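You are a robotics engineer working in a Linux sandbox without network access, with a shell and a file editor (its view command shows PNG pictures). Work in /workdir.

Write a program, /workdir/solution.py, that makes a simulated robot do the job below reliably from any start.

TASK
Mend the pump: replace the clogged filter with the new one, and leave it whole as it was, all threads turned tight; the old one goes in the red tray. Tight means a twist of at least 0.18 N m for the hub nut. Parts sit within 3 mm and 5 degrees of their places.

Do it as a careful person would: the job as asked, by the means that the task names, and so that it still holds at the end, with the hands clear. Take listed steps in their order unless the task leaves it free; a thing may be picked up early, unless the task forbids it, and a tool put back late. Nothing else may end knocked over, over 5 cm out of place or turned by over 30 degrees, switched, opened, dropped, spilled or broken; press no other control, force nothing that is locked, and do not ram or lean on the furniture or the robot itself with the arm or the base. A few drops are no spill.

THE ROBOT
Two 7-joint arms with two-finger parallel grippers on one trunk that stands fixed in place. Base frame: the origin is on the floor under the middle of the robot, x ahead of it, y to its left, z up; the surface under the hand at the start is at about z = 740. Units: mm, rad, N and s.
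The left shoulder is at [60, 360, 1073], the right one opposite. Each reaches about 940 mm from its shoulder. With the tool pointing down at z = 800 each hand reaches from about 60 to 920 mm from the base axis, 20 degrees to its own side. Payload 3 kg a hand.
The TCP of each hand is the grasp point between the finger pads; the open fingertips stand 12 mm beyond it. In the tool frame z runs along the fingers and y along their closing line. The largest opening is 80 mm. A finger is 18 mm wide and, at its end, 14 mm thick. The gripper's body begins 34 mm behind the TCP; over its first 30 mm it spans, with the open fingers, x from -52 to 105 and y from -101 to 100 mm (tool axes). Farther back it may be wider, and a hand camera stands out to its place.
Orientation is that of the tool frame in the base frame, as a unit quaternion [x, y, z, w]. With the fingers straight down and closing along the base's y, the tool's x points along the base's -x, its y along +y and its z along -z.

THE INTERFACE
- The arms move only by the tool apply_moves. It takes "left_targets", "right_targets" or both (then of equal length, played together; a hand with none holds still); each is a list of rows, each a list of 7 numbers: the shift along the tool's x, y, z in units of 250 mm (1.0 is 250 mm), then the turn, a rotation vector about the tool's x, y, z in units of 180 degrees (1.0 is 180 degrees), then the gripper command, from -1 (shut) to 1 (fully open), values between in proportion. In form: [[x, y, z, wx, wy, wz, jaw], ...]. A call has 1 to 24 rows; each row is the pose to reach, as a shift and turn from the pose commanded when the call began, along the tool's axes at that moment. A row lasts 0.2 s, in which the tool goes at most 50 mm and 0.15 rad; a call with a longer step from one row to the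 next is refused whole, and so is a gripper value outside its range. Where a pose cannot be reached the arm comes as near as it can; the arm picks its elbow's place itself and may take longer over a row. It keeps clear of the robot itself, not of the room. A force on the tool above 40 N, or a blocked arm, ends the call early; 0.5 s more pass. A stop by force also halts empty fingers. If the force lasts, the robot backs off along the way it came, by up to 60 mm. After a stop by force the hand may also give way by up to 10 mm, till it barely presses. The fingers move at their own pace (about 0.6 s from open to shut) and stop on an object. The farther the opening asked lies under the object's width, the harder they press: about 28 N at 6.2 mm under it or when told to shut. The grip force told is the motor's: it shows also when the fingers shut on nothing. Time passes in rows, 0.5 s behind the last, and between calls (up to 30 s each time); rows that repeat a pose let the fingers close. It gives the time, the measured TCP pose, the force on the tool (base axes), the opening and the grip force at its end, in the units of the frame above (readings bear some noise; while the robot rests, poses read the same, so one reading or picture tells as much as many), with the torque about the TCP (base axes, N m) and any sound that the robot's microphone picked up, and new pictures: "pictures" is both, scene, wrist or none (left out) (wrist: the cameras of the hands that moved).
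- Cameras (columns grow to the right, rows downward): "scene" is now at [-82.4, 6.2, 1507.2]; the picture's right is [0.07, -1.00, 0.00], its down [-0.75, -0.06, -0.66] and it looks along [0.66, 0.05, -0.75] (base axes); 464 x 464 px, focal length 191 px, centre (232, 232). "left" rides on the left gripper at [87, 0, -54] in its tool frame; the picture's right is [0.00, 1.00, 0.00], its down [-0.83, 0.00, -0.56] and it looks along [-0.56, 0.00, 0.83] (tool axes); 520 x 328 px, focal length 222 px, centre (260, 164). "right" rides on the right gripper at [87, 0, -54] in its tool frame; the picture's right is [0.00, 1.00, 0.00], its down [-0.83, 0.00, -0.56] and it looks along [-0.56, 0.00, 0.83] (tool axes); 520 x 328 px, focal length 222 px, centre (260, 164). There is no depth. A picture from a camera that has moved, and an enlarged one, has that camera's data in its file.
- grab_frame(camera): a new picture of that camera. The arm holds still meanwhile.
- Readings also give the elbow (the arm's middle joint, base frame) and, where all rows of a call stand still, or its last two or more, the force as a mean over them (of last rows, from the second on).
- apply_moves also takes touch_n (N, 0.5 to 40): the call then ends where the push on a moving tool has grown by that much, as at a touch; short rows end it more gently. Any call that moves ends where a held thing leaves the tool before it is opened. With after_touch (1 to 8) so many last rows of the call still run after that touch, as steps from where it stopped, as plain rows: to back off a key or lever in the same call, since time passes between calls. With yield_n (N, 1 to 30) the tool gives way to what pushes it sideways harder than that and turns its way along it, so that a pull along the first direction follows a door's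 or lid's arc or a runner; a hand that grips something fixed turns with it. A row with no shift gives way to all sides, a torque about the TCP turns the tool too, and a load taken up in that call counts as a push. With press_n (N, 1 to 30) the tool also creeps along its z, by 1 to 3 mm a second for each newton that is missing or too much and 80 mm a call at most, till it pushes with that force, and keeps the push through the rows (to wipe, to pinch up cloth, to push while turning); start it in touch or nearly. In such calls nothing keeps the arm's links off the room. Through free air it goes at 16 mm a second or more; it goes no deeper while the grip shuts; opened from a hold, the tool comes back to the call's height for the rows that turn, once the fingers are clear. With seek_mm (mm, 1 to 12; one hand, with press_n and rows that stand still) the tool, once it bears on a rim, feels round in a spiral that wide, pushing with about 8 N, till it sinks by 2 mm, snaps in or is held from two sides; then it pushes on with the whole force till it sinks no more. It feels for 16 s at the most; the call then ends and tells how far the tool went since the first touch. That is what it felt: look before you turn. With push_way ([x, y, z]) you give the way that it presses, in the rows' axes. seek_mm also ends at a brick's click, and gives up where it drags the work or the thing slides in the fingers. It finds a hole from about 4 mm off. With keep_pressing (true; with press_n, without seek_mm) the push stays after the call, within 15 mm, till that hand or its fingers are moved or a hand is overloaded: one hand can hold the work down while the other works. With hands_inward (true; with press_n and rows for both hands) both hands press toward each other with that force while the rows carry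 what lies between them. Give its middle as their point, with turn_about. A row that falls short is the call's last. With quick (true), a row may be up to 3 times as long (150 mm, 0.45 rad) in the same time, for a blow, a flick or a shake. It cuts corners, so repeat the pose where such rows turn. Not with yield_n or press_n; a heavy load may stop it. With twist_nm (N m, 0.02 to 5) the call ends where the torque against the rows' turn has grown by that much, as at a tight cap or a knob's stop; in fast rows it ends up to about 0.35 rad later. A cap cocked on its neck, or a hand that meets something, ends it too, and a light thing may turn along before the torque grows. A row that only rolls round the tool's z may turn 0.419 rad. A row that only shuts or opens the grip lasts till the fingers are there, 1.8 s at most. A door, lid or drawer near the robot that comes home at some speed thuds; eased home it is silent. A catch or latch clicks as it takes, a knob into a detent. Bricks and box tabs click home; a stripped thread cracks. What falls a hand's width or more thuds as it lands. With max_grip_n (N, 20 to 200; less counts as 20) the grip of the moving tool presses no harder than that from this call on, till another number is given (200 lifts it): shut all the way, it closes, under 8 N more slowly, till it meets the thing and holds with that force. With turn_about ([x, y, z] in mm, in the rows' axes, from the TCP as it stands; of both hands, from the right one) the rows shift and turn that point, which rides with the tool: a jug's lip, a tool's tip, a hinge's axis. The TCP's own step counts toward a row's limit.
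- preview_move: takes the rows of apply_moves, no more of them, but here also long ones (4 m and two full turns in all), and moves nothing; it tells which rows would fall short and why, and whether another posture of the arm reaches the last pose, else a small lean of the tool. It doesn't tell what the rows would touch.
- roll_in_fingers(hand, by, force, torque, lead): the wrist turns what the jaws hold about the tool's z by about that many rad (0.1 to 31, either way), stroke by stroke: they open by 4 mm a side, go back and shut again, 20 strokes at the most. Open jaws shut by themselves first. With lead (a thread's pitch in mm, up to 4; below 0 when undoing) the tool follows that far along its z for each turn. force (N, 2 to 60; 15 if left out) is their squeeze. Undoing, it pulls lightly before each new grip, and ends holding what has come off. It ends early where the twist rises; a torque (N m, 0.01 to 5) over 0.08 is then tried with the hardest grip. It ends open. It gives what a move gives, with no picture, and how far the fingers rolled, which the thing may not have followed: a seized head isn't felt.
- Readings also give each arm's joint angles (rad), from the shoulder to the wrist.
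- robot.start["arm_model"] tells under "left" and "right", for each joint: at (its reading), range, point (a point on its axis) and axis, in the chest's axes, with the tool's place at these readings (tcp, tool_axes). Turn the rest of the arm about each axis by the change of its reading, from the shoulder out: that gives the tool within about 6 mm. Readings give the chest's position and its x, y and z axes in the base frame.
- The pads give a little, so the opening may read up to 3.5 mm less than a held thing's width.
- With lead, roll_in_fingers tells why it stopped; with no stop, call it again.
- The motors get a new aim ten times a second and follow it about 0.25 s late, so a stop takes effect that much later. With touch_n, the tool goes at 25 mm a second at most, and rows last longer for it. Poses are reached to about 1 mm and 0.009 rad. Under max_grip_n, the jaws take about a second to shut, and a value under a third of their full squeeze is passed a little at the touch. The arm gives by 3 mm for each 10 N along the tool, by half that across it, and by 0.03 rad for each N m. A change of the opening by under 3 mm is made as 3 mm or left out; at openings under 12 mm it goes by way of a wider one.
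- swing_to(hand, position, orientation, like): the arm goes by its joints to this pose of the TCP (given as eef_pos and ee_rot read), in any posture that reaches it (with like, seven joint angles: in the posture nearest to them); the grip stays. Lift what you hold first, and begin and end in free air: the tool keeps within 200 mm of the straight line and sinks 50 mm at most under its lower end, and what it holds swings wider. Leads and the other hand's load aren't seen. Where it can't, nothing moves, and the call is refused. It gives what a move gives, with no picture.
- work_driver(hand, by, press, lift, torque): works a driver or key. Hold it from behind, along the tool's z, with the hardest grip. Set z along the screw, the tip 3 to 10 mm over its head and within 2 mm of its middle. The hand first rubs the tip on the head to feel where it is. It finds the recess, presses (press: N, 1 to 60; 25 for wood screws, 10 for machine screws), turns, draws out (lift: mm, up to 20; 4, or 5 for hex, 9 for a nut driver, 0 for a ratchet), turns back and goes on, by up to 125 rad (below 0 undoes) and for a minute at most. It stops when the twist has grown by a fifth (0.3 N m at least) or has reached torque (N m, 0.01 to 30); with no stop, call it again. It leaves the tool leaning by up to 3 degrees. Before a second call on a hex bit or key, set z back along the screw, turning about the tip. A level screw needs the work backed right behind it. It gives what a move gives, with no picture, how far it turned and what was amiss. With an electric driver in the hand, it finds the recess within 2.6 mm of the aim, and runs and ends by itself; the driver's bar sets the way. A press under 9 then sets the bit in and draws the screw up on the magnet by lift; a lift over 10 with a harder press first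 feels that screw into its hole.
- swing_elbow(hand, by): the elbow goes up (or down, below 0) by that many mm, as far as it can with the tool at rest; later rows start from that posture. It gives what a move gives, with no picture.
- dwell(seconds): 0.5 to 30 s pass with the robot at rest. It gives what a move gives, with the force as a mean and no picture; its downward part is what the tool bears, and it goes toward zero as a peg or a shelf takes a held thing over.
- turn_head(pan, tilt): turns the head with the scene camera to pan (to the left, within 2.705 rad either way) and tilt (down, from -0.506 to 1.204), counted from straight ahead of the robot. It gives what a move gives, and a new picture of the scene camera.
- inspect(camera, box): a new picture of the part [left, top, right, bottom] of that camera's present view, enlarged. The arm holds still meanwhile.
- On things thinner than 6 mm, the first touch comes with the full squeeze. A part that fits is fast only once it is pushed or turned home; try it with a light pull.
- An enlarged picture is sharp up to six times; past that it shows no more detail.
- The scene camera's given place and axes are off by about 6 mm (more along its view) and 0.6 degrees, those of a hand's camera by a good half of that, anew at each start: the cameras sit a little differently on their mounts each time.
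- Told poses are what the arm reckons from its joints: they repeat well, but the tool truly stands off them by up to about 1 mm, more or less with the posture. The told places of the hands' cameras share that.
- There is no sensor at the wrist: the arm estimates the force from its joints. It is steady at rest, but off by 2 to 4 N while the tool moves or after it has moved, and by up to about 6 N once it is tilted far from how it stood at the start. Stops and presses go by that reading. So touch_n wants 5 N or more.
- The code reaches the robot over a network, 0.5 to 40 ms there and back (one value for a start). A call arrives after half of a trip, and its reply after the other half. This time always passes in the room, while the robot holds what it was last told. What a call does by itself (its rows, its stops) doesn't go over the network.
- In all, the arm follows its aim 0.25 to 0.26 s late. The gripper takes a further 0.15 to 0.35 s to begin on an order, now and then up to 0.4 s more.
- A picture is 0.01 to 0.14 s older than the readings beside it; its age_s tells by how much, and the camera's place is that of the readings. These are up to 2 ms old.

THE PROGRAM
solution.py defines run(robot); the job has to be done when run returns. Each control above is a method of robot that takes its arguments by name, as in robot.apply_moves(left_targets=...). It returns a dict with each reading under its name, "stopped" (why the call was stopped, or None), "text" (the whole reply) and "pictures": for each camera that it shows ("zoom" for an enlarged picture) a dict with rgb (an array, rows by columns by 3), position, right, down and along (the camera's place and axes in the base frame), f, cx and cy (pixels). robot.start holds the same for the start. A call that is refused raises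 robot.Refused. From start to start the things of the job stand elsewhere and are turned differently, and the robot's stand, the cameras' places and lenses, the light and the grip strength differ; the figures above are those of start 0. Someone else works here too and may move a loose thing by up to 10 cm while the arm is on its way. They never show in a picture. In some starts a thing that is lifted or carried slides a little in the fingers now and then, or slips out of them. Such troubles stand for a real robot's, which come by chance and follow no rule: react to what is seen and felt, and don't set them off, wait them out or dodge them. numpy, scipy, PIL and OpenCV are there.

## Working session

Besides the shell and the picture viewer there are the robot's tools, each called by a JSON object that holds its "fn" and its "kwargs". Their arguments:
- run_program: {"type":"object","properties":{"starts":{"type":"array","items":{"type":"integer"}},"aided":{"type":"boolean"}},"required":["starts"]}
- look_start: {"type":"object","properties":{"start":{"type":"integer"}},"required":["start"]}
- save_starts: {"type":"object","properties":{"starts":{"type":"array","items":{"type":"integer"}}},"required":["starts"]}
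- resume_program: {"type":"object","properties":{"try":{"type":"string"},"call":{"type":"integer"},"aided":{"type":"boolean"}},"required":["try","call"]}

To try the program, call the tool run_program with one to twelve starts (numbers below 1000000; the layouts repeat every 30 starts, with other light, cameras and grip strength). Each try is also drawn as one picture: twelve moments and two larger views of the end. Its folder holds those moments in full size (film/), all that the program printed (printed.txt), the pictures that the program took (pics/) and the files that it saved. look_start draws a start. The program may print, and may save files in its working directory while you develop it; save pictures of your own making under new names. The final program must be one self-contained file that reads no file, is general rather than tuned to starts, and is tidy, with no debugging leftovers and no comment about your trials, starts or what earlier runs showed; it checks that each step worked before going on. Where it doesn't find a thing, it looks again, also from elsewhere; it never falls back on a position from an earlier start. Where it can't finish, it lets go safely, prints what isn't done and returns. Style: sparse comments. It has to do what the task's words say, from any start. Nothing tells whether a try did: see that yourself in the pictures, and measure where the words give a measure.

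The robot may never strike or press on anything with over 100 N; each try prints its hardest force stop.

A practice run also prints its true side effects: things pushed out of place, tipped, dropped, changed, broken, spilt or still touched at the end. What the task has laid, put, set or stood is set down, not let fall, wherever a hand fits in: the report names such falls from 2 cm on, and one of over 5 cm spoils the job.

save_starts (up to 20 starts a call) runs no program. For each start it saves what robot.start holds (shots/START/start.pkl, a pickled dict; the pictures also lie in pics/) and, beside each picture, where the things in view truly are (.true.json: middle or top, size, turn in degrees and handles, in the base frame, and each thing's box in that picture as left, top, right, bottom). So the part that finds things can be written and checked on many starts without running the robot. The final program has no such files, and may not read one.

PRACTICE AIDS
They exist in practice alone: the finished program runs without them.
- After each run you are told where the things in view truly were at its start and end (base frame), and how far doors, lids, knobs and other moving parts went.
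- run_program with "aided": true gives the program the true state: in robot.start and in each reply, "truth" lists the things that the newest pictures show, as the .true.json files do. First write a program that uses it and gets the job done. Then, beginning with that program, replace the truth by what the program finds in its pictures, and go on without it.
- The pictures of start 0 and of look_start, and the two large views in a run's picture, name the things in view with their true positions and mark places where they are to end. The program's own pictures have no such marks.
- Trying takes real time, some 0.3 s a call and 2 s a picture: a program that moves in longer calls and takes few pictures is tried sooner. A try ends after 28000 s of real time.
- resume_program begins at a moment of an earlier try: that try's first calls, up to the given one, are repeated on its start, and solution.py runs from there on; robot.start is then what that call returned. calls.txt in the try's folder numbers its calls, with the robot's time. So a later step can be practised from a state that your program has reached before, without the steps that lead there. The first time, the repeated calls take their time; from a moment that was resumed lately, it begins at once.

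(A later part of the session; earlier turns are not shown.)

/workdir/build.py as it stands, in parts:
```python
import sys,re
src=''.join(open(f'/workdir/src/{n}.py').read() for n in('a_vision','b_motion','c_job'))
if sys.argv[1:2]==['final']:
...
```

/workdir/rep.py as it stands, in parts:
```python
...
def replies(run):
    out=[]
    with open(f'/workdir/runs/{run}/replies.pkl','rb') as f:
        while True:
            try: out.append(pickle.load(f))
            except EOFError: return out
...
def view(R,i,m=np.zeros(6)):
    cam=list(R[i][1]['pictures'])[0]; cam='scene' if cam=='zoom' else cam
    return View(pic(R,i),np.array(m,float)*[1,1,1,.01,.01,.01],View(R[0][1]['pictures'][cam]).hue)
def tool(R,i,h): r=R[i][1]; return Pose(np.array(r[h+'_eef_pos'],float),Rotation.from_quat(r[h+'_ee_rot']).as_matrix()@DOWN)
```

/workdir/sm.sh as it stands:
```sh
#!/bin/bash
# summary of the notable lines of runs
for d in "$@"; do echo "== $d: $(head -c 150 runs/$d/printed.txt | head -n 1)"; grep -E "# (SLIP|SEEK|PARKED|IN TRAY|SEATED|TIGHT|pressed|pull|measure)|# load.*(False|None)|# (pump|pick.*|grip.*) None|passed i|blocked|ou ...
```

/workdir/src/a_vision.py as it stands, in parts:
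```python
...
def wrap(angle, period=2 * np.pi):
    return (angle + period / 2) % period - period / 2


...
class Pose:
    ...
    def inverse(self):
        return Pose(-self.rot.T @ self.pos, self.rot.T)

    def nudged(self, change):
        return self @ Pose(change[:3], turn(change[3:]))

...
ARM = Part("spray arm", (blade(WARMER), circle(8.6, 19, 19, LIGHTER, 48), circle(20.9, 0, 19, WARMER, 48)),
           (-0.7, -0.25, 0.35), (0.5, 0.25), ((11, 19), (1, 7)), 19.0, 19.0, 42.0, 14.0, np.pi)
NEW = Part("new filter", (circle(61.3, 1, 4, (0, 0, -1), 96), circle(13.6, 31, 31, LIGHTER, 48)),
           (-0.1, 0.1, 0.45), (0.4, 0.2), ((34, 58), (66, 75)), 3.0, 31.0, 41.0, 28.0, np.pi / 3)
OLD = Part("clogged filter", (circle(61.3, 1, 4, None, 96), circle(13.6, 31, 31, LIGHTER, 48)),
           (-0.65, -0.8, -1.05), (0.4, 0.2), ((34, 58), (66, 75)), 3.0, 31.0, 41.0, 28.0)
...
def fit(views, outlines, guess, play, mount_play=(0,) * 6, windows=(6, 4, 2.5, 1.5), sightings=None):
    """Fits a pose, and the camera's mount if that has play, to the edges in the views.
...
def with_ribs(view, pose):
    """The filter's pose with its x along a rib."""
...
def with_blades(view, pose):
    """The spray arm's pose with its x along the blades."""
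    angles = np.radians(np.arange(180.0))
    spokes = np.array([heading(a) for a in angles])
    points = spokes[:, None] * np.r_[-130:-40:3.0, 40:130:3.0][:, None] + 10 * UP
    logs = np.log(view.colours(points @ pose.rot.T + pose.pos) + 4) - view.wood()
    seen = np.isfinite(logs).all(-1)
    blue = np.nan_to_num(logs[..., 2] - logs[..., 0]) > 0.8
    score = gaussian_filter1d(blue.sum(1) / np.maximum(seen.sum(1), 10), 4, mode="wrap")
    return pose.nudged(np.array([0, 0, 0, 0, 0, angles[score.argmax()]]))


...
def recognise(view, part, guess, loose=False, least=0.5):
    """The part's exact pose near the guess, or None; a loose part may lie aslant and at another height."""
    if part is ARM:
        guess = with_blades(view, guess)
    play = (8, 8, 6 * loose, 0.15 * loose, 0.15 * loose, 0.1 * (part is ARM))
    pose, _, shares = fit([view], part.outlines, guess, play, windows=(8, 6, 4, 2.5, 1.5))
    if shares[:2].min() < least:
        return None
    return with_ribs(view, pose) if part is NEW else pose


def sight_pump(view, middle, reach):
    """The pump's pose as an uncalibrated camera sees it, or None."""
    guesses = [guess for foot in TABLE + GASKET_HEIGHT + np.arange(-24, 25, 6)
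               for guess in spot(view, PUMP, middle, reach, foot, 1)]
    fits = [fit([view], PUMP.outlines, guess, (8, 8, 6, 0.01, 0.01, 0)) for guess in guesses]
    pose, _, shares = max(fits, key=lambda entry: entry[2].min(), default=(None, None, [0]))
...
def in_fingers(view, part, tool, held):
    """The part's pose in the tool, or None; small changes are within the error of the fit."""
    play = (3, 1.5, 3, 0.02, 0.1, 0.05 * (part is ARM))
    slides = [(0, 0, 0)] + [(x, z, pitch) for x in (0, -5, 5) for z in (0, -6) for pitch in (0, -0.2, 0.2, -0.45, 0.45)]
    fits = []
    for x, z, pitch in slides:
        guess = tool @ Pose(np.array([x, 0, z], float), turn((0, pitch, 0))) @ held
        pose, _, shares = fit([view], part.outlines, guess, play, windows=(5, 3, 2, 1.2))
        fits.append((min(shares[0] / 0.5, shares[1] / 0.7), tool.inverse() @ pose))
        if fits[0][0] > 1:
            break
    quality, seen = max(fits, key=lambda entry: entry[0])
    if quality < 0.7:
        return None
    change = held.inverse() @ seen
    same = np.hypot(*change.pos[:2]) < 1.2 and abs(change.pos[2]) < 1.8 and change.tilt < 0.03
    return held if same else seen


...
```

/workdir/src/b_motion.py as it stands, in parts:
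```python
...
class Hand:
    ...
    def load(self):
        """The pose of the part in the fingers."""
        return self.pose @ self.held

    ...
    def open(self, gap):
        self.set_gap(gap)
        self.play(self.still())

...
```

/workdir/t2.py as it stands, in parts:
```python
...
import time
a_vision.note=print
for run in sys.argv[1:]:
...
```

{"fn": "run_program", "kwargs": {"starts": [11,13,14,15,16,17], "aided": true}}

```text
start 11: the program ran to its end; ended at 393 s after 254 calls; force stops 0; side effects: none; picture: runs/019_start11/film.png
truly, at the start (base frame, mm): dishwasher pump middle [631.0, -52.0, 801.0], turned -69.0 degrees; new filter middle [635.0, 204.0, 763.0], turned 110.0 degrees; blue spray arm middle [624.0, -34.0, 838.0], turned -69.0 degrees; hub nut middle [624.0, -34.0, 857.0], turned -69.0 degrees; clogged filter middle [624.0, -34.0, 809.0], turned -69.0 degrees; dwp scrap top [564.0, -369.0, 744.0], turned -54.0 degrees; red tray middle [564.0, -369.0, 752.0], turned -54.0 degrees; spare part board middle [639.0, 241.0, 744.0], turned -58.0 degrees; pump leaflet middle [909.0, 10.0, 873.0], turned -82.0 degrees
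truly, at the end (base frame, mm): dishwasher pump middle [630.0, -50.0, 801.0], turned -68.0 degrees; new filter middle [624.0, -33.0, 810.0], turned 111.0 degrees; blue spray arm middle [623.0, -32.0, 838.0], turned -69.0 degrees; hub nut middle [623.0, -33.0, 857.0], turned 137.0 degrees; clogged filter middle [564.0, -367.0, 759.0], turned -96.0 degrees; dwp scrap top [564.0, -369.0, 744.0], turned -54.0 degrees; red tray middle [564.0, -369.0, 752.0], turned -54.0 degrees; spare part board middle [639.0, 241.0, 744.0], turned -58.0 degrees; kitchen scale middle [620.0, 755.0, 889.0], turned 90.0 degrees
The pump is mended.
calls 254 wall 528

start 13: the program ran to its end; ended at 390 s after 257 calls; force stops 0; side effects: none; picture: runs/019_start13/film.png
truly, at the start (base frame, mm): dishwasher pump middle [558.0, 60.0, 801.0], turned -126.0 degrees; new filter middle [515.0, 400.0, 763.0], turned 120.0 degrees; blue spray arm middle [569.0, 76.0, 838.0], turned -126.0 degrees; hub nut middle [569.0, 76.0, 857.0], turned -126.0 degrees; clogged filter middle [569.0, 76.0, 809.0], turned -126.0 degrees; dwp scrap top [570.0, -273.0, 744.0], turned -95.0 degrees; spare part board middle [562.0, 404.0, 744.0], turned -73.0 degrees; red tray middle [570.0, -273.0, 752.0], turned -95.0 degrees; pump leaflet middle [845.0, 150.0, 873.0], turned -84.0 degrees
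truly, at the end (base frame, mm): dishwasher pump middle [558.0, 60.0, 801.0], turned -126.0 degrees; new filter middle [570.0, 75.0, 810.0], turned 113.0 degrees; blue spray arm middle [569.0, 75.0, 838.0], turned -126.0 degrees; hub nut middle [569.0, 75.0, 857.0], turned 81.0 degrees; clogged filter middle [572.0, -273.0, 759.0], turned -158.0 degrees; dwp scrap top [570.0, -273.0, 744.0], turned -95.0 degrees; spare part board middle [562.0, 404.0, 744.0], turned -73.0 degrees; red tray middle [570.0, -273.0, 752.0], turned -95.0 degrees
The pump is mended.
calls 257 wall 524

start 14: the program ran to its end; ended at 420 s after 287 calls; force stops 1, the hardest at 40 N; side effects: none; picture: runs/019_start14/film.png
truly, at the start (base frame, mm): dishwasher pump middle [577.0, 4.0, 801.0], turned -147.0 degrees; new filter middle [628.0, 348.0, 763.0], turned -35.0 degrees; blue spray arm middle [593.0, 15.0, 838.0], turned -147.0 degrees; hub nut middle [593.0, 15.0, 857.0], turned -147.0 degrees; clogged filter middle [593.0, 15.0, 809.0], turned -147.0 degrees; dwp scrap top [527.0, -267.0, 744.0], turned -109.0 degrees; spare part board middle [548.0, 286.0, 744.0], turned -93.0 degrees; red tray middle [527.0, -267.0, 752.0], turned -109.0 degrees; pump leaflet middle [870.0, -17.0, 873.0], turned -90.0 degrees
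truly, at the end (base frame, mm): dishwasher pump middle [577.0, 4.0, 801.0], turned -147.0 degrees; new filter middle [594.0, 14.0, 810.0], turned -86.0 degrees; blue spray arm middle [594.0, 15.0, 838.0], turned -147.0 degrees; hub nut middle [593.0, 14.0, 857.0], turned 47.0 degrees; clogged filter middle [530.0, -267.0, 759.0], turned -174.0 degrees; dwp scrap top [527.0, -267.0, 744.0], turned -109.0 degrees; spare part board middle [548.0, 286.0, 744.0], turned -93.0 degrees; red tray middle [527.0, -267.0, 752.0], turned -109.0 degrees; kitchen scale middle [570.0, 755.0, 889.0], turned 90.0 degrees
The pump is mended.
calls 287 wall 606

start 15: the program ran to its end; ended at 416 s after 265 calls; force stops 0; side effects: none; picture: runs/019_start15/film.png
truly, at the start (base frame, mm): dishwasher pump middle [493.0, -46.0, 801.0], turned -72.0 degrees; new filter middle [547.0, 333.0, 763.0], turned -64.0 degrees; blue spray arm middle [487.0, -27.0, 838.0], turned -72.0 degrees; hub nut middle [487.0, -27.0, 857.0], turned -72.0 degrees; clogged filter middle [487.0, -27.0, 809.0], turned -72.0 degrees; dwp scrap top [495.0, -355.0, 744.0], turned -91.0 degrees; red tray middle [495.0, -355.0, 752.0], turned -91.0 degrees; spare part board middle [570.0, 268.0, 744.0], turned -107.0 degrees
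truly, at the end (base frame, mm): dishwasher pump middle [491.0, -46.0, 801.0], turned -71.0 degrees; new filter middle [485.0, -28.0, 810.0], turned -132.0 degrees; blue spray arm middle [486.0, -27.0, 838.0], turned -72.0 degrees; hub nut middle [485.0, -28.0, 857.0], turned -171.0 degrees; clogged filter middle [497.0, -353.0, 759.0], turned -108.0 degrees; dwp scrap top [495.0, -355.0, 744.0], turned -91.0 degrees; red tray middle [495.0, -355.0, 752.0], turned -91.0 degrees; spare part board middle [570.0, 268.0, 744.0], turned -107.0 degrees; kitchen scale middle [570.0, 755.0, 889.0], turned 90.0 degrees
The pump is mended.
calls 265 wall 554

start 16: the program ran to its end; ended at 392 s after 260 calls; force stops 1, the hardest at 40 N; side effects: none; picture: runs/019_start16/film.png
truly, at the start (base frame, mm): dishwasher pump middle [589.0, -13.0, 801.0], turned -121.0 degrees; new filter middle [631.0, 235.0, 763.0], turned -173.0 degrees; blue spray arm middle [599.0, 3.0, 838.0], turned -121.0 degrees; hub nut middle [599.0, 3.0, 857.0], turned -121.0 degrees; clogged filter middle [599.0, 3.0, 809.0], turned -121.0 degrees; dwp scrap top [580.0, -334.0, 744.0], turned -56.0 degrees; spare part board middle [588.0, 322.0, 744.0], turned -102.0 degrees; red tray middle [580.0, -334.0, 752.0], turned -56.0 degrees; pump leaflet middle [862.0, 138.0, 873.0], turned -90.0 degrees
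truly, at the end (base frame, mm): dishwasher pump middle [589.0, -13.0, 801.0], turned -121.0 degrees; new filter middle [599.0, 3.0, 810.0], turned 178.0 degrees; blue spray arm middle [599.0, 3.0, 838.0], turned -121.0 degrees; hub nut middle [598.0, 3.0, 857.0], turned 48.0 degrees; clogged filter middle [580.0, -334.0, 759.0], turned -151.0 degrees; dwp scrap top [580.0, -334.0, 744.0], turned -56.0 degrees; red tray middle [580.0, -334.0, 752.0], turned -56.0 degrees; spare part board middle [588.0, 322.0, 744.0], turned -102.0 degrees; kitchen scale middle [570.0, 805.0, 889.0], turned 90.0 degrees
The pump is mended.
calls 260 wall 565

start 17: the program ran to its end; ended at 405 s after 280 calls; force stops 0; side effects: none; picture: runs/019_start17/film.png
truly, at the start (base frame, mm): dishwasher pump middle [635.0, 24.0, 801.0], turned -116.0 degrees; new filter middle [619.0, 309.0, 763.0], turned 20.0 degrees; blue spray arm middle [644.0, 41.0, 838.0], turned -116.0 degrees; hub nut middle [644.0, 41.0, 857.0], turned -116.0 degrees; clogged filter middle [644.0, 41.0, 809.0], turned -116.0 degrees; dwp scrap top [542.0, -307.0, 744.0], turned -52.0 degrees; spare part board middle [561.0, 296.0, 744.0], turned -96.0 degrees; red tray middle [542.0, -307.0, 752.0], turned -52.0 degrees
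truly, at the end (base frame, mm): dishwasher pump middle [634.0, 24.0, 801.0], turned -115.0 degrees; new filter middle [643.0, 41.0, 810.0], turned 0.0 degrees; blue spray arm middle [642.0, 41.0, 838.0], turned -116.0 degrees; hub nut middle [642.0, 41.0, 857.0], turned 78.0 degrees; clogged filter middle [541.0, -304.0, 759.0], turned -143.0 degrees; dwp scrap top [542.0, -307.0, 744.0], turned -52.0 degrees; red tray middle [542.0, -307.0, 752.0], turned -52.0 degrees; spare part board middle [561.0, 296.0, 744.0], turned -96.0 degrees
The pump is mended.
calls 280 wall 569
```

```bash
cd /workdir; ./sm.sh 019_start11 019_start13 019_start14 019_start15 019_start16 019_start17
```

```text
== 019_start11: The pump is mended.
 # measure 5 [624.13 -33.95 801.2 ] [ 0.28 -2.75 -1.99 0.12 -0.73 -0.22] [0.75 0.72]
 # pull 6 0.09999999999990905 [5.7, 1.1, -8.6]
 # pull 7 3.0 [1.3, -0.1, -1.5]
 # load (([ 0. , 0.74, -39.89]), ([ 0.57, -2.14, -47.28]), False)
 # IN TRAY [-1.14 1.91 3.73] 0.15495653826103623
 # measure 5 [623.91 -32.74 800.46] [-2.93 -0.6 -6.06 0.27 0.04 0.22] [0.99 0.99]
 # pressed [ 0.89 -0.33 0.84] [-1.0, -2.8, 0.4]
 # SEATED new filter (([ 0.14, -0.07, 0.14]), ([0.31, 0.5 ]))
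 # SEATED spray arm (([-0.04, -0.02, 0.36]), ([0.36, 0.04]))
 # TIGHT [0.27 0.35 0.5 0.42] 0.37
 # SEATED hub nut (([-0.05, 0.06, -0.38]), ([0.1, 0. ]))
== 019_start13: The pump is mended.
 # measure 5 [569.11 76.39 801.31] [ 0.43 -2.57 -3.59 0.36 -0.04 0.4 ] [0.8 0.76]
 # pull 6 0.0 [0.3, 1.5, -10.3]
 # pull 7 2.2999999999999545 [1.8, -0.5, -4.1]
 # load (([ 2.14, 0.43, -14.38]), ([0.24, 0.23, 0. ]), False)
 # load (([ -0.03, 0.77, -36.09]), ([ 0.38, -0.74, -57.74]), False)
 # IN TRAY [ 2.54 -0.79 3.65] 0.24354787503401565
 # measure 5 [569.7 75.87 801.53] [ 2.21 -1.89 1.84 0.21 0.51 0. ] [1. 0.99]
 # pressed [ 0.24 -0.34 0.87] [1.3, -2.6, -0.4]
 # SEATED new filter (([ 0.16, -0.03, 0.08]), ([ 0.33, -0.5 ]))
 # load (([ 1.01, 0.58, -15.08]), ([-0.14, -0.33, -0.01]), False)
 # SEATED spray arm (([ 0.12, -0.09, -0.44]), ([ 0.26, -0.15]))
 # TIGHT [0.21 0.36 0.49 0.45] 0.46
 # SEATED hub nut (([-0.07, -0.02, -0.55]), ([0.38, 0. ]))
== 019_start14: The pump is mended.
 # measure 5 [593.63 14.99 801.58] [ 2.57 0.58 2.87 0.16 -0.01 0.17] [0.79 0.77]
 # pull 6 0.0 [6.5, 0.6, -6.8]
 # pull 7 2.2999999999999545 [-0.1, -0.3, 0.1]
 # load (([ -0.19, -0.01, -35.59]), ([ 0.37, -0.86, -51.95]), False)
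 # IN TRAY [ 2.06 -0.72 4.29] 0.13208692915875558
 # measure 5 [593.89 14.78 801.08] [ 2.66 -1.9 1.67 -0. 0.03 -0.69] [0.99 0.98]
167 243.1 mount>push_filter_on>feel l 9 {'touch_n': 22} [593.9, 15.2, 837.4] q3,7 0.33 -0.44 F [0.2, -1.5, 0.3] Tz -0.02 g 30.6 st
 # pressed [-0.1 0.03 0.82] [-0.8, -1.2, 0.3]
 # SEATED new filter (([ 0.11, -0.1 , 0.14]), ([0.29, 1. ]))
 # SEATED spray arm (([ 0.09, -0.07, -0.29]), ([0.28, 0.54]))
 # TIGHT [0.25 0.31 0.37 0.49] 0.56
 # SEATED hub nut (([-0.03, -0.08, -0.28]), ([0.35, 0. ]))
== 019_start15: The pump is mended.
 # measure 5 [487.33 -27.24 801.5 ] [-0.6 0.91 -2.07 0.27 -0.13 -0.25] [0.77 0.74]
 # pull 6 0.0 [-0.2, 0.4, -9.1]
 # pull 7 2.300000000000068 [0.6, 0.1, -1.7]
 # load (([ -0.19, 0.41, -34.98]), ([ 0.4 , -2.06, -55.02]), False)
 # IN TRAY [0.07 1.83 4.37] 0.1960206611388934
 # measure 5 [484.99 -28.33 801.06] [-3.27 -0.22 0.38 0.12 -0.02 0.39] [0.99 0.98]
 # pressed [ 0.95 -0.69 0.34] [1.1, -0.6, -1.3]
 # SEATED new filter (([ 0.07, -0.17, 0.32]), ([0.18, 0. ]))
 # SEATED spray arm (([0.09, 0.03, 1.09]), ([0.62, 0.08]))
 # pick hub nut [270.98 -78.37 740.3 ] None
 # TIGHT [0.31 0.26 0.36 0.39] 0.38
 # SEATED hub nut (([-0.07, 0.02, -0.29]), ([0.24, 0. ]))
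== 019_start16: The pump is mended.
 # measure 5 [598.83 2.65 801.65] [ 1.98 -3.57 1.33 -0.27 0.14 0.44] [0.78 0.77]
 # pull 6 0.10000000000002274 [4.9, 1.6, -7.3]
 # pull 7 2.8999999999999773 [0.2, -1.8, -0.1]
 # load (([ -1.01, -0.28, -17.95]), ([-0.16, 0.69, 8. ]), False)
 # load (([ -1.87, 0.13, -35.3 ]), ([ -0. , 0.09, -50.82]), False)
 # IN TRAY [-1.3 -1.09 4.26] 0.0911772506322934
 # measure 5 [599.24 2.74 800.53] [ 0.49 0.88 -10.09 0.03 0.96 0.79] [0.97 0.97]
 # pressed [ 0.46 -0.63 0.77] [-6.2, 2.3, 20.1]
 # SEATED new filter (([ 0.17, -0.09, 0.54]), ([ 0.11, -0.5 ]))
 # SEATED spray arm (([-0.02, 0.03, -0.37]), ([0.36, 0.12]))
 # TIGHT [0.39 0.23 0.39 0.4 ] 0.34
 # SEATED hub nut (([ 0.01, -0.04, -0.18]), ([0.02, 0. ]))
== 019_start17: The pump is mended.
 # measure 5 [643.7 40.55 801.16] [ 2.5 -2.43 0.32 -0.26 0.01 0.61] [0.79 0.73]
 # pull 6 0.09999999999990905 [0.7, 2.2, -7.6]
 # pull 7 1.400000000000091 [-0.4, 2.0, -1.2]
 # load (([ -0.15, 0.45, -35.83]), ([ -0.23, -0.85, -51.59]), False)
 # IN TRAY [-0.62 1.8 4.05] 0.3277510610478174
 # measure 5 [642.53 40.85 800.07] [-0.41 -1.48 3.63 0.53 0.05 0.5 ] [1. 0.99]
 # pressed [ 0.47 -0.83 0.73] [-5.1, 1.5, 20.5]
 # SEATED new filter (([ 0.14, -0.04, 0.05]), ([ 0.17, -4.5 ]))
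 # load (([ 0.9 , 0.82, -14.86]), ([ 0.16, -0.5 , 0.19]), False)
 # SEATED spray arm (([ 0.05, -0.03, 0.13]), ([ 0.58, -0.62]))
 # load (([ 0.88, 1.15, -14.4 ]), ([-0.36, -0.2 , 0.16]), False)
 # TIGHT [0.32 0.34 0.41 0.52] 0.52
 # SEATED hub nut (([-0.12, 0.1 , -0.42]), ([0.37, 0. ]))
```

```bash
cd /workdir; for r in 019_start14 019_start16; do echo == $r; grep -n -E "push_filter_on|thread_on|pressed|threaded" runs/$r/log.txt | grep -v grab_frame | head -n 24 | cut -c1-260; done
```

```text
== 019_start14
239:162 235.6 thread_on>lower>feel l 13 {'touch_n': 7.0} [594.7, 13.6, 848.8] q3,7 0.342 -0.45 F [-2.0, -1.4, 0.5] Tz 0.04 g 39.6 
241:  # threaded [594.32  14.16 821.12]
242:163 237.4 mount>push_filter_on>feel l 6 {'touch_n': 28} [594.5, 14.0, 833.4] q3,7 0.332 -0.442 F [-2.8, -0.7, 5.1] Tz -0.08 g 39.6 
244:164 239.0 mount>push_filter_on>open l 1  [594.5, 14.0, 833.3] q3,7 0.332 -0.442 F [-1.1, -1.3, 1.6] Tz -0.07 g 52.7 
245:165 239.9 mount>push_filter_on>go l 2  [592.8, 14.8, 858.9] q3,7 0.34 -0.442 F [-0.4, -1.5, -0.1] Tz -0.06 g 52.7 
246:166 241.1 mount>push_filter_on>open l 1  [593.1, 14.8, 858.7] q3,7 0.34 -0.443 F [-0.7, -1.8, -0.1] Tz -0.03 g 30.6 
247:167 243.1 mount>push_filter_on>feel l 9 {'touch_n': 22} [593.9, 15.2, 837.4] q3,7 0.33 -0.44 F [0.2, -1.5, 0.3] Tz -0.02 g 30.6 stopped in row 8 (left hand): the force on the tool passed i
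249:168 244.6 mount>push_filter_on>feel l 4 {'touch_n': 22} [593.4, 14.9, 837.9] q3,7 0.33 -0.438 F [-0.8, -1.2, 0.3] Tz -0.02 g 30.6 stopped in row 4 (left hand): the force on the tool changed 
250:  # pressed [-0.1   0.03  0.82] [-0.8, -1.2, 0.3]
251:169 246.2 mount>push_filter_on>go l 5  [594.5, 15.0, 872.2] q3,7 0.353 -0.459 F [-1.0, -1.5, 0.4] Tz -0.13 g 30.6 
280:186 270.8 thread_on>lower>feel r 9 {'touch_n': 7.0} [593.1, 14.1, 853.5] q3,7 0.019 0.044 F [1.2, -1.0, -1.2] Tz -0.1 g 41.6 
282:  # threaded [592.95  14.01 839.58]
314:204 291.9 thread_on>lower>feel r 5 {'touch_n': 7.0} [593.8, 15.4, 869.1] q3,7 0.075 -0.272 F [-0.7, 0.7, -3.2] Tz 0.05 g 30.1 stopped in row 5 (right hand): the force on the tool changed
316:205 292.9 thread_on>lower>feel r 2 {'touch_n': 7.0} [593.8, 15.4, 869.1] q3,7 0.075 -0.272 F [-1.1, 1.1, -3.4] Tz 0.05 g 30.1 
317:  # threaded [593.19  14.9  854.9 ]
== 019_start16
217:151 222.5 thread_on>lower>feel l 14 {'touch_n': 7.0} [599.3, 2.8, 848.0] q3,7 0.223 -0.211 F [-0.7, -0.2, 1.3] Tz 0.05 g 41.3 
219:  # threaded [599.39   3.01 819.77]
220:152 224.2 mount>push_filter_on>feel l 6 {'touch_n': 28} [599.2, 2.7, 830.2] q3,7 0.216 -0.204 F [-0.5, -0.9, 0.8] Tz 0.09 g 41.3 
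222:153 225.1 mount>push_filter_on>open l 1  [599.2, 2.6, 830.2] q3,7 0.216 -0.204 F [-0.5, -0.9, 1.4] Tz 0.09 g 53.3 
224:154 226.0 mount>push_filter_on>go l 2  [599.5, 3.2, 856.6] q3,7 0.232 -0.22 F [-0.9, 1.2, 0.2] Tz -0.07 g 53.3 
225:155 227.2 mount>push_filter_on>open l 1  [599.5, 3.2, 856.6] q3,7 0.232 -0.22 F [-0.9, 1.3, 0.2] Tz -0.08 g 31.4 
226:156 229.5 mount>push_filter_on>feel l 9 {'touch_n': 22} [599.9, 2.5, 837.3] q3,7 0.225 -0.215 F [-6.2, 2.3, 20.1] Tz 0.03 g 31.4 
228:  # pressed [ 0.46 -0.63  0.77] [-6.2, 2.3, 20.1]
229:157 231.0 mount>push_filter_on>go l 5  [599.5, 3.2, 862.0] q3,7 0.236 -0.222 F [0.1, -0.7, 0.3] Tz -0.14 g 31.4 
258:174 254.6 thread_on>lower>feel r 9 {'touch_n': 7.0} [598.6, 3.3, 853.4] q3,7 0.054 -0.417 F [0.2, -2.2, 0.7] Tz 0.1 g 41.8 
260:  # threaded [598.2    2.88 839.74]
292:192 276.3 thread_on>lower>feel r 5 {'touch_n': 7.0} [598.5, 2.3, 868.9] q3,7 0.033 -0.272 F [1.3, -1.7, 2.3] Tz 0.23 g 30.1 stopped in row 5 (right hand): the force on the tool changed
294:193 277.3 thread_on>lower>feel r 2 {'touch_n': 7.0} [598.5, 2.3, 868.9] q3,7 0.035 -0.279 F [0.5, -2.7, 2.8] Tz 0.16 g 30.1 
295:  # threaded [598.46   2.21 855.  ]
```

```bash
cd /workdir; python3 - <<'E'
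import pickle
for run in ['019_start14','019_start16']:
    f=open(f'runs/{run}/replies.pkl','rb'); i=0
    while True:
        try: n,r=pickle.load(f)
        except EOFError: break
        if r.get('stopped'): print(run,i,n,r['stopped'][:200])
        i+=1
E
```

```text
019_start14 69 apply_moves stopped in row 10 (right hand): the force on the tool changed by as much as was asked; the commanded pose now lies on the row's line, as far along as the tool got
019_start14 70 apply_moves stopped in row 2 (right hand): the force on the tool changed by as much as was asked; the commanded pose now lies on the row's line, as far along as the tool got
019_start14 86 apply_moves stopped in row 10 (right hand): the force on the tool changed by as much as was asked; the commanded pose now lies on the row's line, as far along as the tool got
019_start14 87 apply_moves stopped in row 2 (right hand): the force on the tool changed by as much as was asked; the commanded pose now lies on the row's line, as far along as the tool got
019_start14 127 apply_moves stopped in row 10 (right hand): the force on the tool changed by as much as was asked; the commanded pose now lies on the row's line, as far along as the tool got
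019_start14 128 apply_moves stopped in row 2 (right hand): the force on the tool changed by as much as was asked; the commanded pose now lies on the row's line, as far along as the tool got
019_start14 167 apply_moves stopped in row 8 (left hand): the force on the tool passed its limit at 40 N (the readings are from after the stop); the commanded pose is now the measured one
019_start14 168 apply_moves stopped in row 4 (left hand): the force on the tool changed by as much as was asked; the commanded pose now lies on the row's line, as far along as the tool got
019_start14 204 apply_moves stopped in row 5 (right hand): the force on the tool changed by as much as was asked; the commanded pose now lies on the row's line, as far along as the tool got
019_start14 246 apply_moves stopped in row 13 (right hand): the torque grew by the amount asked; the commanded pose is now the measured one
019_start14 272 apply_moves stopped in row 4 (right hand): the torque grew by the amount asked; the commanded pose is now the measured one
019_start16 68 apply_moves stopped in row 9 (right hand): the force on the tool passed its limit at 40 N (the readings are from after the stop); the commanded pose is now the measured one
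019_start16 69 apply_moves stopped in row 2 (right hand): the force on the tool changed by as much as was asked; the commanded pose now lies on the row's line, as far along as the tool got
019_start16 85 apply_moves stopped in row 10 (right hand): the force on the tool changed by as much as was asked; the commanded pose now lies on the row's line, as far along as the tool got
019_start16 86 apply_moves stopped in row 2 (right hand): the force on the tool changed by as much as was asked; the commanded pose now lies on the row's line, as far along as the tool got
019_start16 117 apply_moves stopped in row 10 (right hand): the force on the tool changed by as much as was asked; the commanded pose now lies on the row's line, as far along as the tool got
019_start16 192 apply_moves stopped in row 5 (right hand): the force on the tool changed by as much as was asked; the commanded pose now lies on the row's line, as far along as the tool got
019_start16 235 apply_moves stopped in row 19 (right hand): the torque grew by the amount asked; the commanded pose is now the measured one
```

```bash
cd /workdir; grep -n -E "^(6[2-9]|7[0-2]) " -A1 runs/019_start16/log.txt | cut -c1-240 | head -n 40; echo; grep -n -E "^(23[0-9]|24[0-9]|27[0-9]) " runs/019_start14/log.txt | cut -c1-200
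```

```text
83:62 105.2 remove_nut>unscrew r 4 {'touch_n': 7} [598.4, 3.1, 874.9] q3,7 0.782 -2.897 F [0.9, -1.1, -1.5] Tz 0.08 g 30.2 
84-  TRUE N[599,4,870] y-115 t0 f861
85:63 inspect scene remove_nut>free_place>overview
86:64 106.7 remove_nut>lift>go r 4  [598.6, 2.7, 888.3] q3,7 0.798 -2.906 F [1.3, -0.6, -1.6] Tz -0.04 g 30.2 
87-  TRUE N[599,3,883] y-115 t0 f874
88:65 111.6 carry>travel>go r 22  [346.2, -80.1, 891.2] q3,7 0.738 -0.407 F [1.1, 0.4, 0.3] Tz 0.13 g 30.2 
89-  TRUE N[346,-80,886] y85 t0 f877
90:66 113.9 carry>travel>go r 9  [346.7, -80.6, 783.3] q3,7 0.403 0.145 F [0.7, -1.9, -0.2] Tz -0.02 g 30.2 
91-  TRUE N[347,-81,778] y84 t0 f769
92:67 grab_frame right park>set_down>look
93-  # load (array([ -0.,  -0., -14.]), array([0., 0., 0.]), True)
94:68 116.2 set_down>lower>feel r 9 {'touch_n': 7.0} [346.2, -80.7, 754.4] q3,7 0.29 0.257 F [-0.1, -0.4, 3.5] Tz 0.18 g 30.2 stopped in row 9 (right hand): the force on the tool passed 
95-  TRUE N[347,-80,750] y84 t0 f740
96:69 117.2 set_down>lower>feel r 2 {'touch_n': 7.0} [346.2, -80.7, 754.4] q3,7 0.281 0.264 F [0.3, 0.3, 0.7] Tz 0.26 g 30.2 stopped in row 2 (right hand): the force on the tool changed
97:70 118.3 set_down>let_go>open r 1  [346.3, -80.7, 754.4] q3,7 0.281 0.264 F [0.4, 0.4, 0.4] Tz 0.26 g 49.3 
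98-  TRUE N[347,-80,749] y84 t0 f740
99:71 119.5 set_down>let_go>go r 3  [346.3, -81.2, 799.5] q3,7 0.517 0.086 F [-0.8, -1.9, 0.1] Tz 0.01 g 49.3 
100:72 grab_frame right remove_nut>park>look
101-73 120.6 look_at_pump>travel>go r 3  [346.7, -80.8, 888.6] q3,7 0.86 -0.435 F [0.3, -2.1, -0.1] Tz 0.05 g 64.2 

350:230 340.2 screw_on>grip_nut>shut r 1  [593.7, 15.0, 865.9] q3,7 0.606 -2.953 F [3.2, -0.2, 2.2] Tz -0.01 g 30.6 
351:231 343.6 fit_nut>screw_on>roll r 12 {'twist_nm': 0.35} [592.9, 14.8, 864.9] q3,7 -0.253 1.412 F [1.8, -0.3, 2.7] Tz -0.12 g 30.1 
353:232 345.2 screw_on>grip_nut>open r 1  [592.8, 14.8, 864.8] q3,7 -0.253 1.412 F [0.2, 0.9, 0.7] Tz -0.1 g 46.2 
355:233 348.3 screw_on>grip_nut>roll r 13  [593.1, 15.7, 863.9] q3,7 0.625 -2.96 F [1.8, -0.5, 1.7] Tz -0.05 g 46.2 
356:234 349.1 fit_nut>screw_on>grip_nut r 1  [593.6, 14.2, 864.9] q3,7 0.623 -2.948 F [0.6, 0.0, 0.5] Tz 0.0 g 46.2 
357:235 350.7 screw_on>grip_nut>shut r 1  [593.5, 14.6, 865.0] q3,7 0.625 -2.948 F [-1.0, 0.9, 0.5] Tz 0.03 g 30.8 
358:236 353.7 fit_nut>screw_on>roll r 12 {'twist_nm': 0.35} [592.9, 15.1, 863.9] q3,7 -0.243 1.422 F [-4.2, 3.4, 0.4] Tz 0.08 g 30.1 
360:237 355.2 screw_on>grip_nut>open r 1  [593.0, 15.0, 864.0] q3,7 -0.243 1.428 F [1.1, -0.3, 0.4] Tz 0.1 g 46.0 
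361:238 358.4 screw_on>grip_nut>roll r 13  [593.3, 14.7, 863.0] q3,7 0.635 -2.951 F [0.6, 0.6, 0.8] Tz 0.02 g 46.0 
362:239 359.1 fit_nut>screw_on>grip_nut r 1  [593.7, 14.4, 863.5] q3,7 0.635 -2.946 F [0.7, -1.5, -0.4] Tz 0.21 g 46.0 
363:240 360.8 screw_on>grip_nut>shut r 1  [593.6, 14.6, 863.5] q3,7 0.637 -2.946 F [2.0, 2.4, -0.4] Tz 0.19 g 30.8 
364:241 363.7 fit_nut>screw_on>roll r 12 {'twist_nm': 0.35} [593.0, 15.1, 862.5] q3,7 -0.237 1.424 F [-0.8, 2.9, 0.0] Tz -0.14 g 30.1 
366:242 365.1 screw_on>grip_nut>open r 1  [593.0, 15.1, 862.5] q3,7 -0.237 1.424 F [-0.2, -1.0, 0.9] Tz -0.12 g 46.2 
367:243 368.3 screw_on>grip_nut>roll r 13  [593.7, 14.4, 863.1] q3,7 0.642 -2.96 F [0.7, -0.3, -0.5] Tz 0.07 g 46.2 
368:244 369.0 fit_nut>screw_on>grip_nut r 1  [594.1, 14.0, 862.4] q3,7 0.635 -2.937 F [0.6, -0.2, 0.4] Tz 0.06 g 46.2 
369:245 370.2 screw_on>grip_nut>shut r 1  [593.6, 14.7, 862.6] q3,7 0.637 -2.939 F [-0.5, 0.3, 0.6] Tz -0.07 g 30.8 
370:246 375.3 fit_nut>screw_on>roll r 19 {'twist_nm': 0.25} [593.7, 14.2, 862.2] q3,7 0.379 -1.56 F [1.4, 0.5, 1.3] Tz 0.09 g 30.1 stopped in row 13 (right hand): the torque grew by the amoun
372:247 376.5 tighten>grip_nut>open r 1  [593.7, 14.2, 862.2] q3,7 0.379 -1.56 F [1.7, 0.8, 0.7] Tz 0.09 g 46.2 
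373:248 377.2 tighten>grip_nut>roll r 1  [593.7, 13.9, 861.9] q3,7 0.347 -1.4 F [1.3, 0.4, 0.3] Tz 0.01 g 46.2 
374:249 378.0 screw_on>tighten>grip_nut r 1  [593.8, 15.0, 862.4] q3,7 0.347 -1.4 F [1.3, 0.2, -0.4] Tz 0.02 g 46.2 
428:270 396.7 screw_on>grip_nut>shut r 1  [593.3, 14.4, 861.3] q3,7 0.661 -2.925 F [-0.3, -2.0, 0.1] Tz 0.09 g 32.2 
430:271 401.2 fit_nut>screw_on>roll r 19 {'twist_nm': 0.25} [593.3, 14.9, 860.8] q3,7 0.215 -0.759 F [-1.0, -1.2, 0.4] Tz 0.12 g 32.2 
432:272 402.4 fit_nut>screw_on>roll r 19 {'twist_nm': 0.25} [593.5, 14.7, 861.0] q3,7 0.18 -0.572 F [-0.6, -0.4, -0.2] Tz -0.1 g 30.6 stopped in row 4 (right hand): the torque grew by the amount
434:273 403.5 tighten>grip_nut>open r 1  [593.5, 14.7, 861.1] q3,7 0.18 -0.571 F [0.0, 0.1, 0.0] Tz -0.1 g 45.8 
435:274 404.6 tighten>grip_nut>roll r 3  [593.3, 14.7, 861.0] q3,7 0.349 -1.391 F [0.1, 1.0, -0.3] Tz -0.16 g 45.8 
436:275 405.4 screw_on>tighten>grip_nut r 1  [593.4, 14.6, 861.1] q3,7 0.356 -1.398 F [0.5, -0.6, 0.5] Tz -0.2 g 45.8 
437:276 407.1 tighten>grip_nut>shut r 1  [593.4, 14.7, 861.1] q3,7 0.354 -1.395 F [3.0, 2.3, 0.5] Tz -0.27 g 30.6 
438:277 407.8 screw_on>tighten>roll r 1  [593.3, 14.8, 861.1] q3,7 0.349 -1.363 F [0.8, 0.1, 0.3] Tz -0.15 g 30.1 
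440:278 408.6 screw_on>tighten>roll r 1  [593.3, 14.8, 861.1] q3,7 0.342 -1.33 F [1.8, 0.7, 0.3] Tz 0.18 g 30.1 
443:279 409.3 screw_on>tighten>roll r 1  [593.3, 14.8, 861.0] q3,7 0.337 -1.3 F [2.7, 0.5, 0.8] Tz 0.24 g 30.1 
```

```bash
cd /workdir; awk '/fit_filter>calibrate|fit_filter>find|# measure/ {f++} f>1' runs/019_start17/log.txt | grep -E "TRUE|# " | cut -c1-200 | sed -n 1,40p
```

```text
  # measure 5 [642.53  40.85 800.07] [-0.41 -1.48  3.63  0.53  0.05  0.5 ] [1.   0.99]
  # pick new filter [619.28 308.58 747.57] (array([619.68, 309.12, 747.12]), array([ 0.14, 19.  ]))
  TRUE F[620,309,764] y20 t0 f748
  # grip new filter [ -0.94   0.   -28.67] (array([ -0.94,   0.  , -28.67]), array([ 0.28,  0.09, 41.37]))
  TRUE F[619,309,783] y20 t0 f768
  TRUE F[619,309,893] y15 t0 f878
  TRUE F[644,41,892] y-1 t1 f875
  # load (array([ -0.94,   0.  , -28.67]), array([ 0.28,  0.09, 41.37]), True)
  # pump [642.53  40.83 800.07]
  TRUE F[642,42,884] y-1 t1 f868
  TRUE F[642,41,836] y-1 t1 f820
  # threaded [642.3   41.12 819.52]
  TRUE F[642,41,818] y-1 t0 f802
  TRUE F[643,41,809] y-1 t0 f794
  # pressed [ 0.47 -0.83  0.73] [-5.1, 1.5, 20.5]
  TRUE F[643,41,810] y-1 t0 f794
  # pump [642.75  41.06 800.07]
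  # spindle new filter [642.89  41.01 793.12] [0.95]
  # SEATED new filter (array([ 0.14, -0.04,  0.05]), array([ 0.17, -4.5 ]))
  # pick spray arm [ 407.44 -195.03  740.27] (array([ 406.81, -194.65,  740.27]), array([ 0.26, 60.27]))
  TRUE A[406,-194,750] y-119 t0 f740
  # grip spray arm [ -0.4    0.   -13.34] (array([ -0.4 ,   0.  , -13.34]), array([ 0.34, -0.33,  0.01]))
  TRUE A[407,-194,770] y-119 t0 f760
  TRUE A[406,-194,886] y-119 t0 f876
  TRUE A[643,41,885] y-116 t1 f874
  # load (array([  0.9 ,   0.82, -14.86]), array([ 0.16, -0.5 ,  0.19]), False)
  # pump [641.96  40.95 801.16]
  TRUE A[643,40,879] y-116 t0 f869
  TRUE A[642,41,850] y-117 t0 f840
  # threaded [641.54  41.68 839.84]
  TRUE F[643,41,809] y-1 t0 f794 A[643,41,838] y-117 t0 f828
  TRUE F[643,41,810] y-1 t0 f794
  # pump [641.86  41.03 801.16]
  # spindle spray arm [641.91  41.   828.3 ] [0.73 0.31]
  # SEATED spray arm (array([ 0.05, -0.03,  0.13]), array([ 0.58, -0.62]))
  # unwind [0.202, 0.178, 0.592, 2.419, -0.173, 0.579, -0.175] [0.204, 0.019, 0.606, 2.396, -0.017, 0.726, 0.016]
  # pick hub nut [400.29  -2.44 739.8 ] (array([399.35,  -3.27, 739.8 ]), array([ 0.26, 63.34]))
  TRUE N[399,-3,750] y115 t0 f740
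  # grip hub nut [ -0.09   0.   -14.3 ] (array([ -0.09,   0.  , -14.3 ]), array([-0.12, -0.19,  0.16]))
  TRUE N[399,-2,769] y115 t0 f760
```

View /workdir/runs/019_start17/film.png

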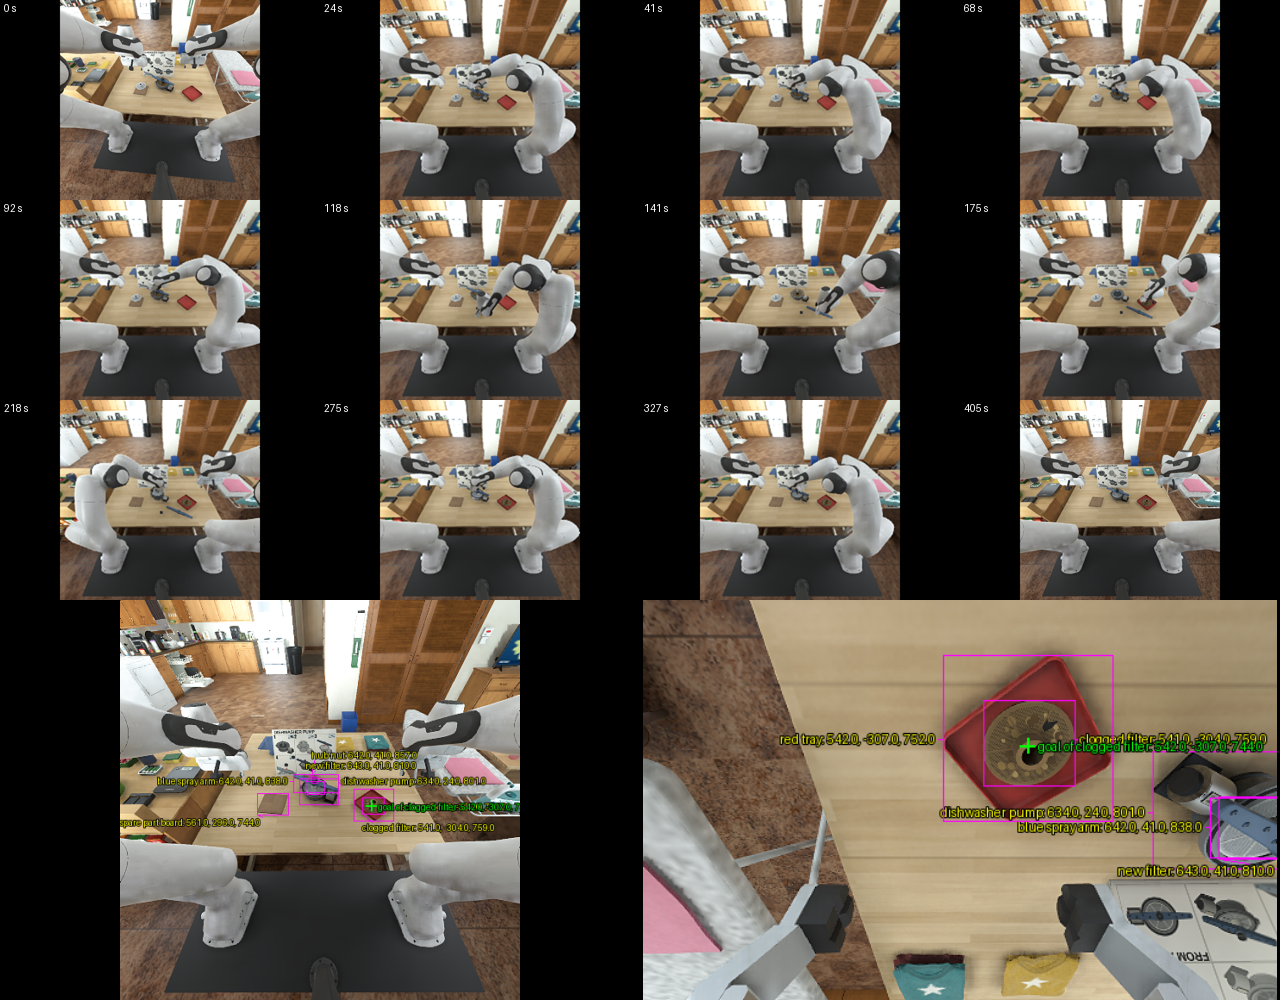

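```bash
cd /workdir; python3 - <<'E'
import re
p='src/a_vision.py'; s=open(p).read()
s=s.replace('''    return pose.nudged(np.array([0, 0, 0, 0, 0, angles[score.argmax()]]))''','''    return pose.nudged(np.array([0, 0, 0, 0, 0, wrap(angles[score.argmax()], np.pi)]))''')
s=s.replace('''        pose, _, shares = fit([view], part.outlines, guess, play, windows=(5, 3, 2, 1.2))
        fits.append((min(shares[0] / 0.5, shares[1] / 0.7), tool.inverse() @ pose))
        if fits[0][0] > 1:
            break
    quality, seen = max(fits, key=lambda entry: entry[0])
    if quality < 0.7:
        return None
    change = held.inverse() @ seen
    same = np.hypot(*change.pos[:2]) < 1.2 and abs(change.pos[2]) < 1.8 and change.tilt < 0.03
    return held if same else seen
''','''        if part is ARM:
            guess = with_blades(view, guess)
        pose, _, shares = fit([view], part.outlines, guess, play, windows=(5, 3, 2, 1.2))
        fits.append((min(shares[0] / 0.5, shares[1] / 0.7), pose))
        if fits[0][0] > 1:
            break
    quality, pose = max(fits, key=lambda entry: entry[0])
    if quality < 0.7:
        return None
    seen = tool.inverse() @ (with_ribs(view, pose) if part is NEW else pose)
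    change = held.inverse() @ seen
    same = np.hypot(*change.pos[:2]) < 1.2 and abs(change.pos[2]) < 1.8 and max(change.tilt, abs(change.yaw)) < 0.03
    return held if same else seen
''')
open(p,'w').write(s)
E
cat > tif.py <<'E'
# offline: replay recorded runs through the OLD code path, and evaluate the NEW in_fingers on the same pictures
import sys,pickle,numpy as np,types
np.set_printoptions(precision=1,suppress=True,linewidth=200)
def load(d):
    m=types.ModuleType('m'+d.replace('/','_')); sys.modules[m.__name__]=m; m.note=lambda *a:None
    exec(''.join(open(f'{d}/{n}.py').read() for n in('a_vision','b_motion','c_job')),m.__dict__); return m
old,new=load(sys.argv[1]),load('src')
class Fake:
    class Refused(Exception): pass
    def __init__(s,run): s.f=open(f'runs/{run}/replies.pkl','rb'); s.start=pickle.load(s.f)[1]; s.n=0; s.last=s.start
    def __getattr__(s,name):
        def f(**kw):
            s.n+=1; nm,r=pickle.load(s.f); assert nm==name,(s.n,nm,name); s.last=r; return r
        return f
orig=old.in_fingers
def both(view,part,tool,held):
    a=orig(view,part,tool,held)
    if part in(old.ARM,old.NEW):
        p={'spray arm':new.ARM,'new filter':new.NEW}[part.name]
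        P=lambda q:new.Pose(q.pos,q.rot)
        view.camera=P(view.camera); b=new.in_fingers(view,p,P(tool),h:=P(held)); view.camera=old.Pose(view.camera.pos,view.camera.rot)
        t=[t for t in rb.last.get('truth',[]) if part.name in t['name']]
        per=np.degrees(part.period)
        e=lambda q:None if q is None or not t else round(float(old.wrap(np.degrees((P(tool)@P(q)).yaw)-t[0]['yaw'],per)),1)
        print(rb.n,part.name[:5],'old',e(a),a is held,'new',e(b),b is h,end=' | ')
    return a
old.in_fingers=both
for run in sys.argv[2:]:
    rb=Fake(run); print(run); old.run(rb)
E
time python3 tif.py keep/src_019 019_start11 019_start13 019_start14 019_start15 019_start16 019_start17
```

```text
019_start11
83 spray old -1.0 True new -1.0 True | 142 new f old -0.3 True new 26.2 False | 146 new f old 0.1 True new 26.6 False | 166 spray old -0.7 True new -0.7 True | 170 spray old 0.3 True new 0.3 True | The pump is mended.
019_start13
84 spray old 0.0 True new 0.0 True | 142 new f old 1.0 True new 10.5 False | 146 new f old 0.4 True new 15.4 False | 167 spray old 0.4 True new 0.4 True | 171 spray old 0.1 False new 0.1 False | The pump is mended.
019_start14
85 spray old 0.1 True new 0.1 True | 156 new f old -0.6 True new -0.6 True | 160 new f old -1.2 True new -18.7 False | 180 spray old 0.1 True new 0.1 True | 184 spray old -0.2 True new -0.2 True | The pump is mended.
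019_start15
84 spray old 0.2 True new 0.2 True | 142 new f old 0.5 True new 29.0 False | 146 new f old -0.2 True new 27.8 False | 169 spray old 0.4 True new 0.4 True | 173 spray old 0.1 True new 0.1 True | The pump is mended.
019_start16
83 spray old -0.7 False new -0.6 False | 145 new f old 0.5 True new 0.5 True | 149 new f old 0.5 True new -21.5 False | 168 spray old 0.4 True new 0.4 True | 172 spray old 0.0 True new 0.0 True | The pump is mended.
019_start17
83 spray old -1.0 True new -1.0 True | 142 new f old -0.9 True new -10.9 False | 146 new f old 4.3 True new 4.3 True | 165 spray old -0.7 True new -0.7 True | 169 spray old -0.6 False new -0.6 False | The pump is mended.
real	0m22.181s
user	0m22.050s
sys	0m0.288s
```

```bash
cd /workdir; python3 - <<'E'
import pickle,numpy as np
from PIL import Image
def get(run,n):
    f=open(f'runs/{run}/replies.pkl','rb')
    for i in range(n+1): nm,r=pickle.load(f)
    return r['pictures']['left']['rgb']
ims=[get('019_start11',142),get('019_start11',146),get('019_start17',142),get('019_start17',146)]
Image.fromarray(np.vstack([np.hstack(ims[:2]),np.hstack(ims[2:])])).save('pics/m.png')
E
```

```text
(no output)
```

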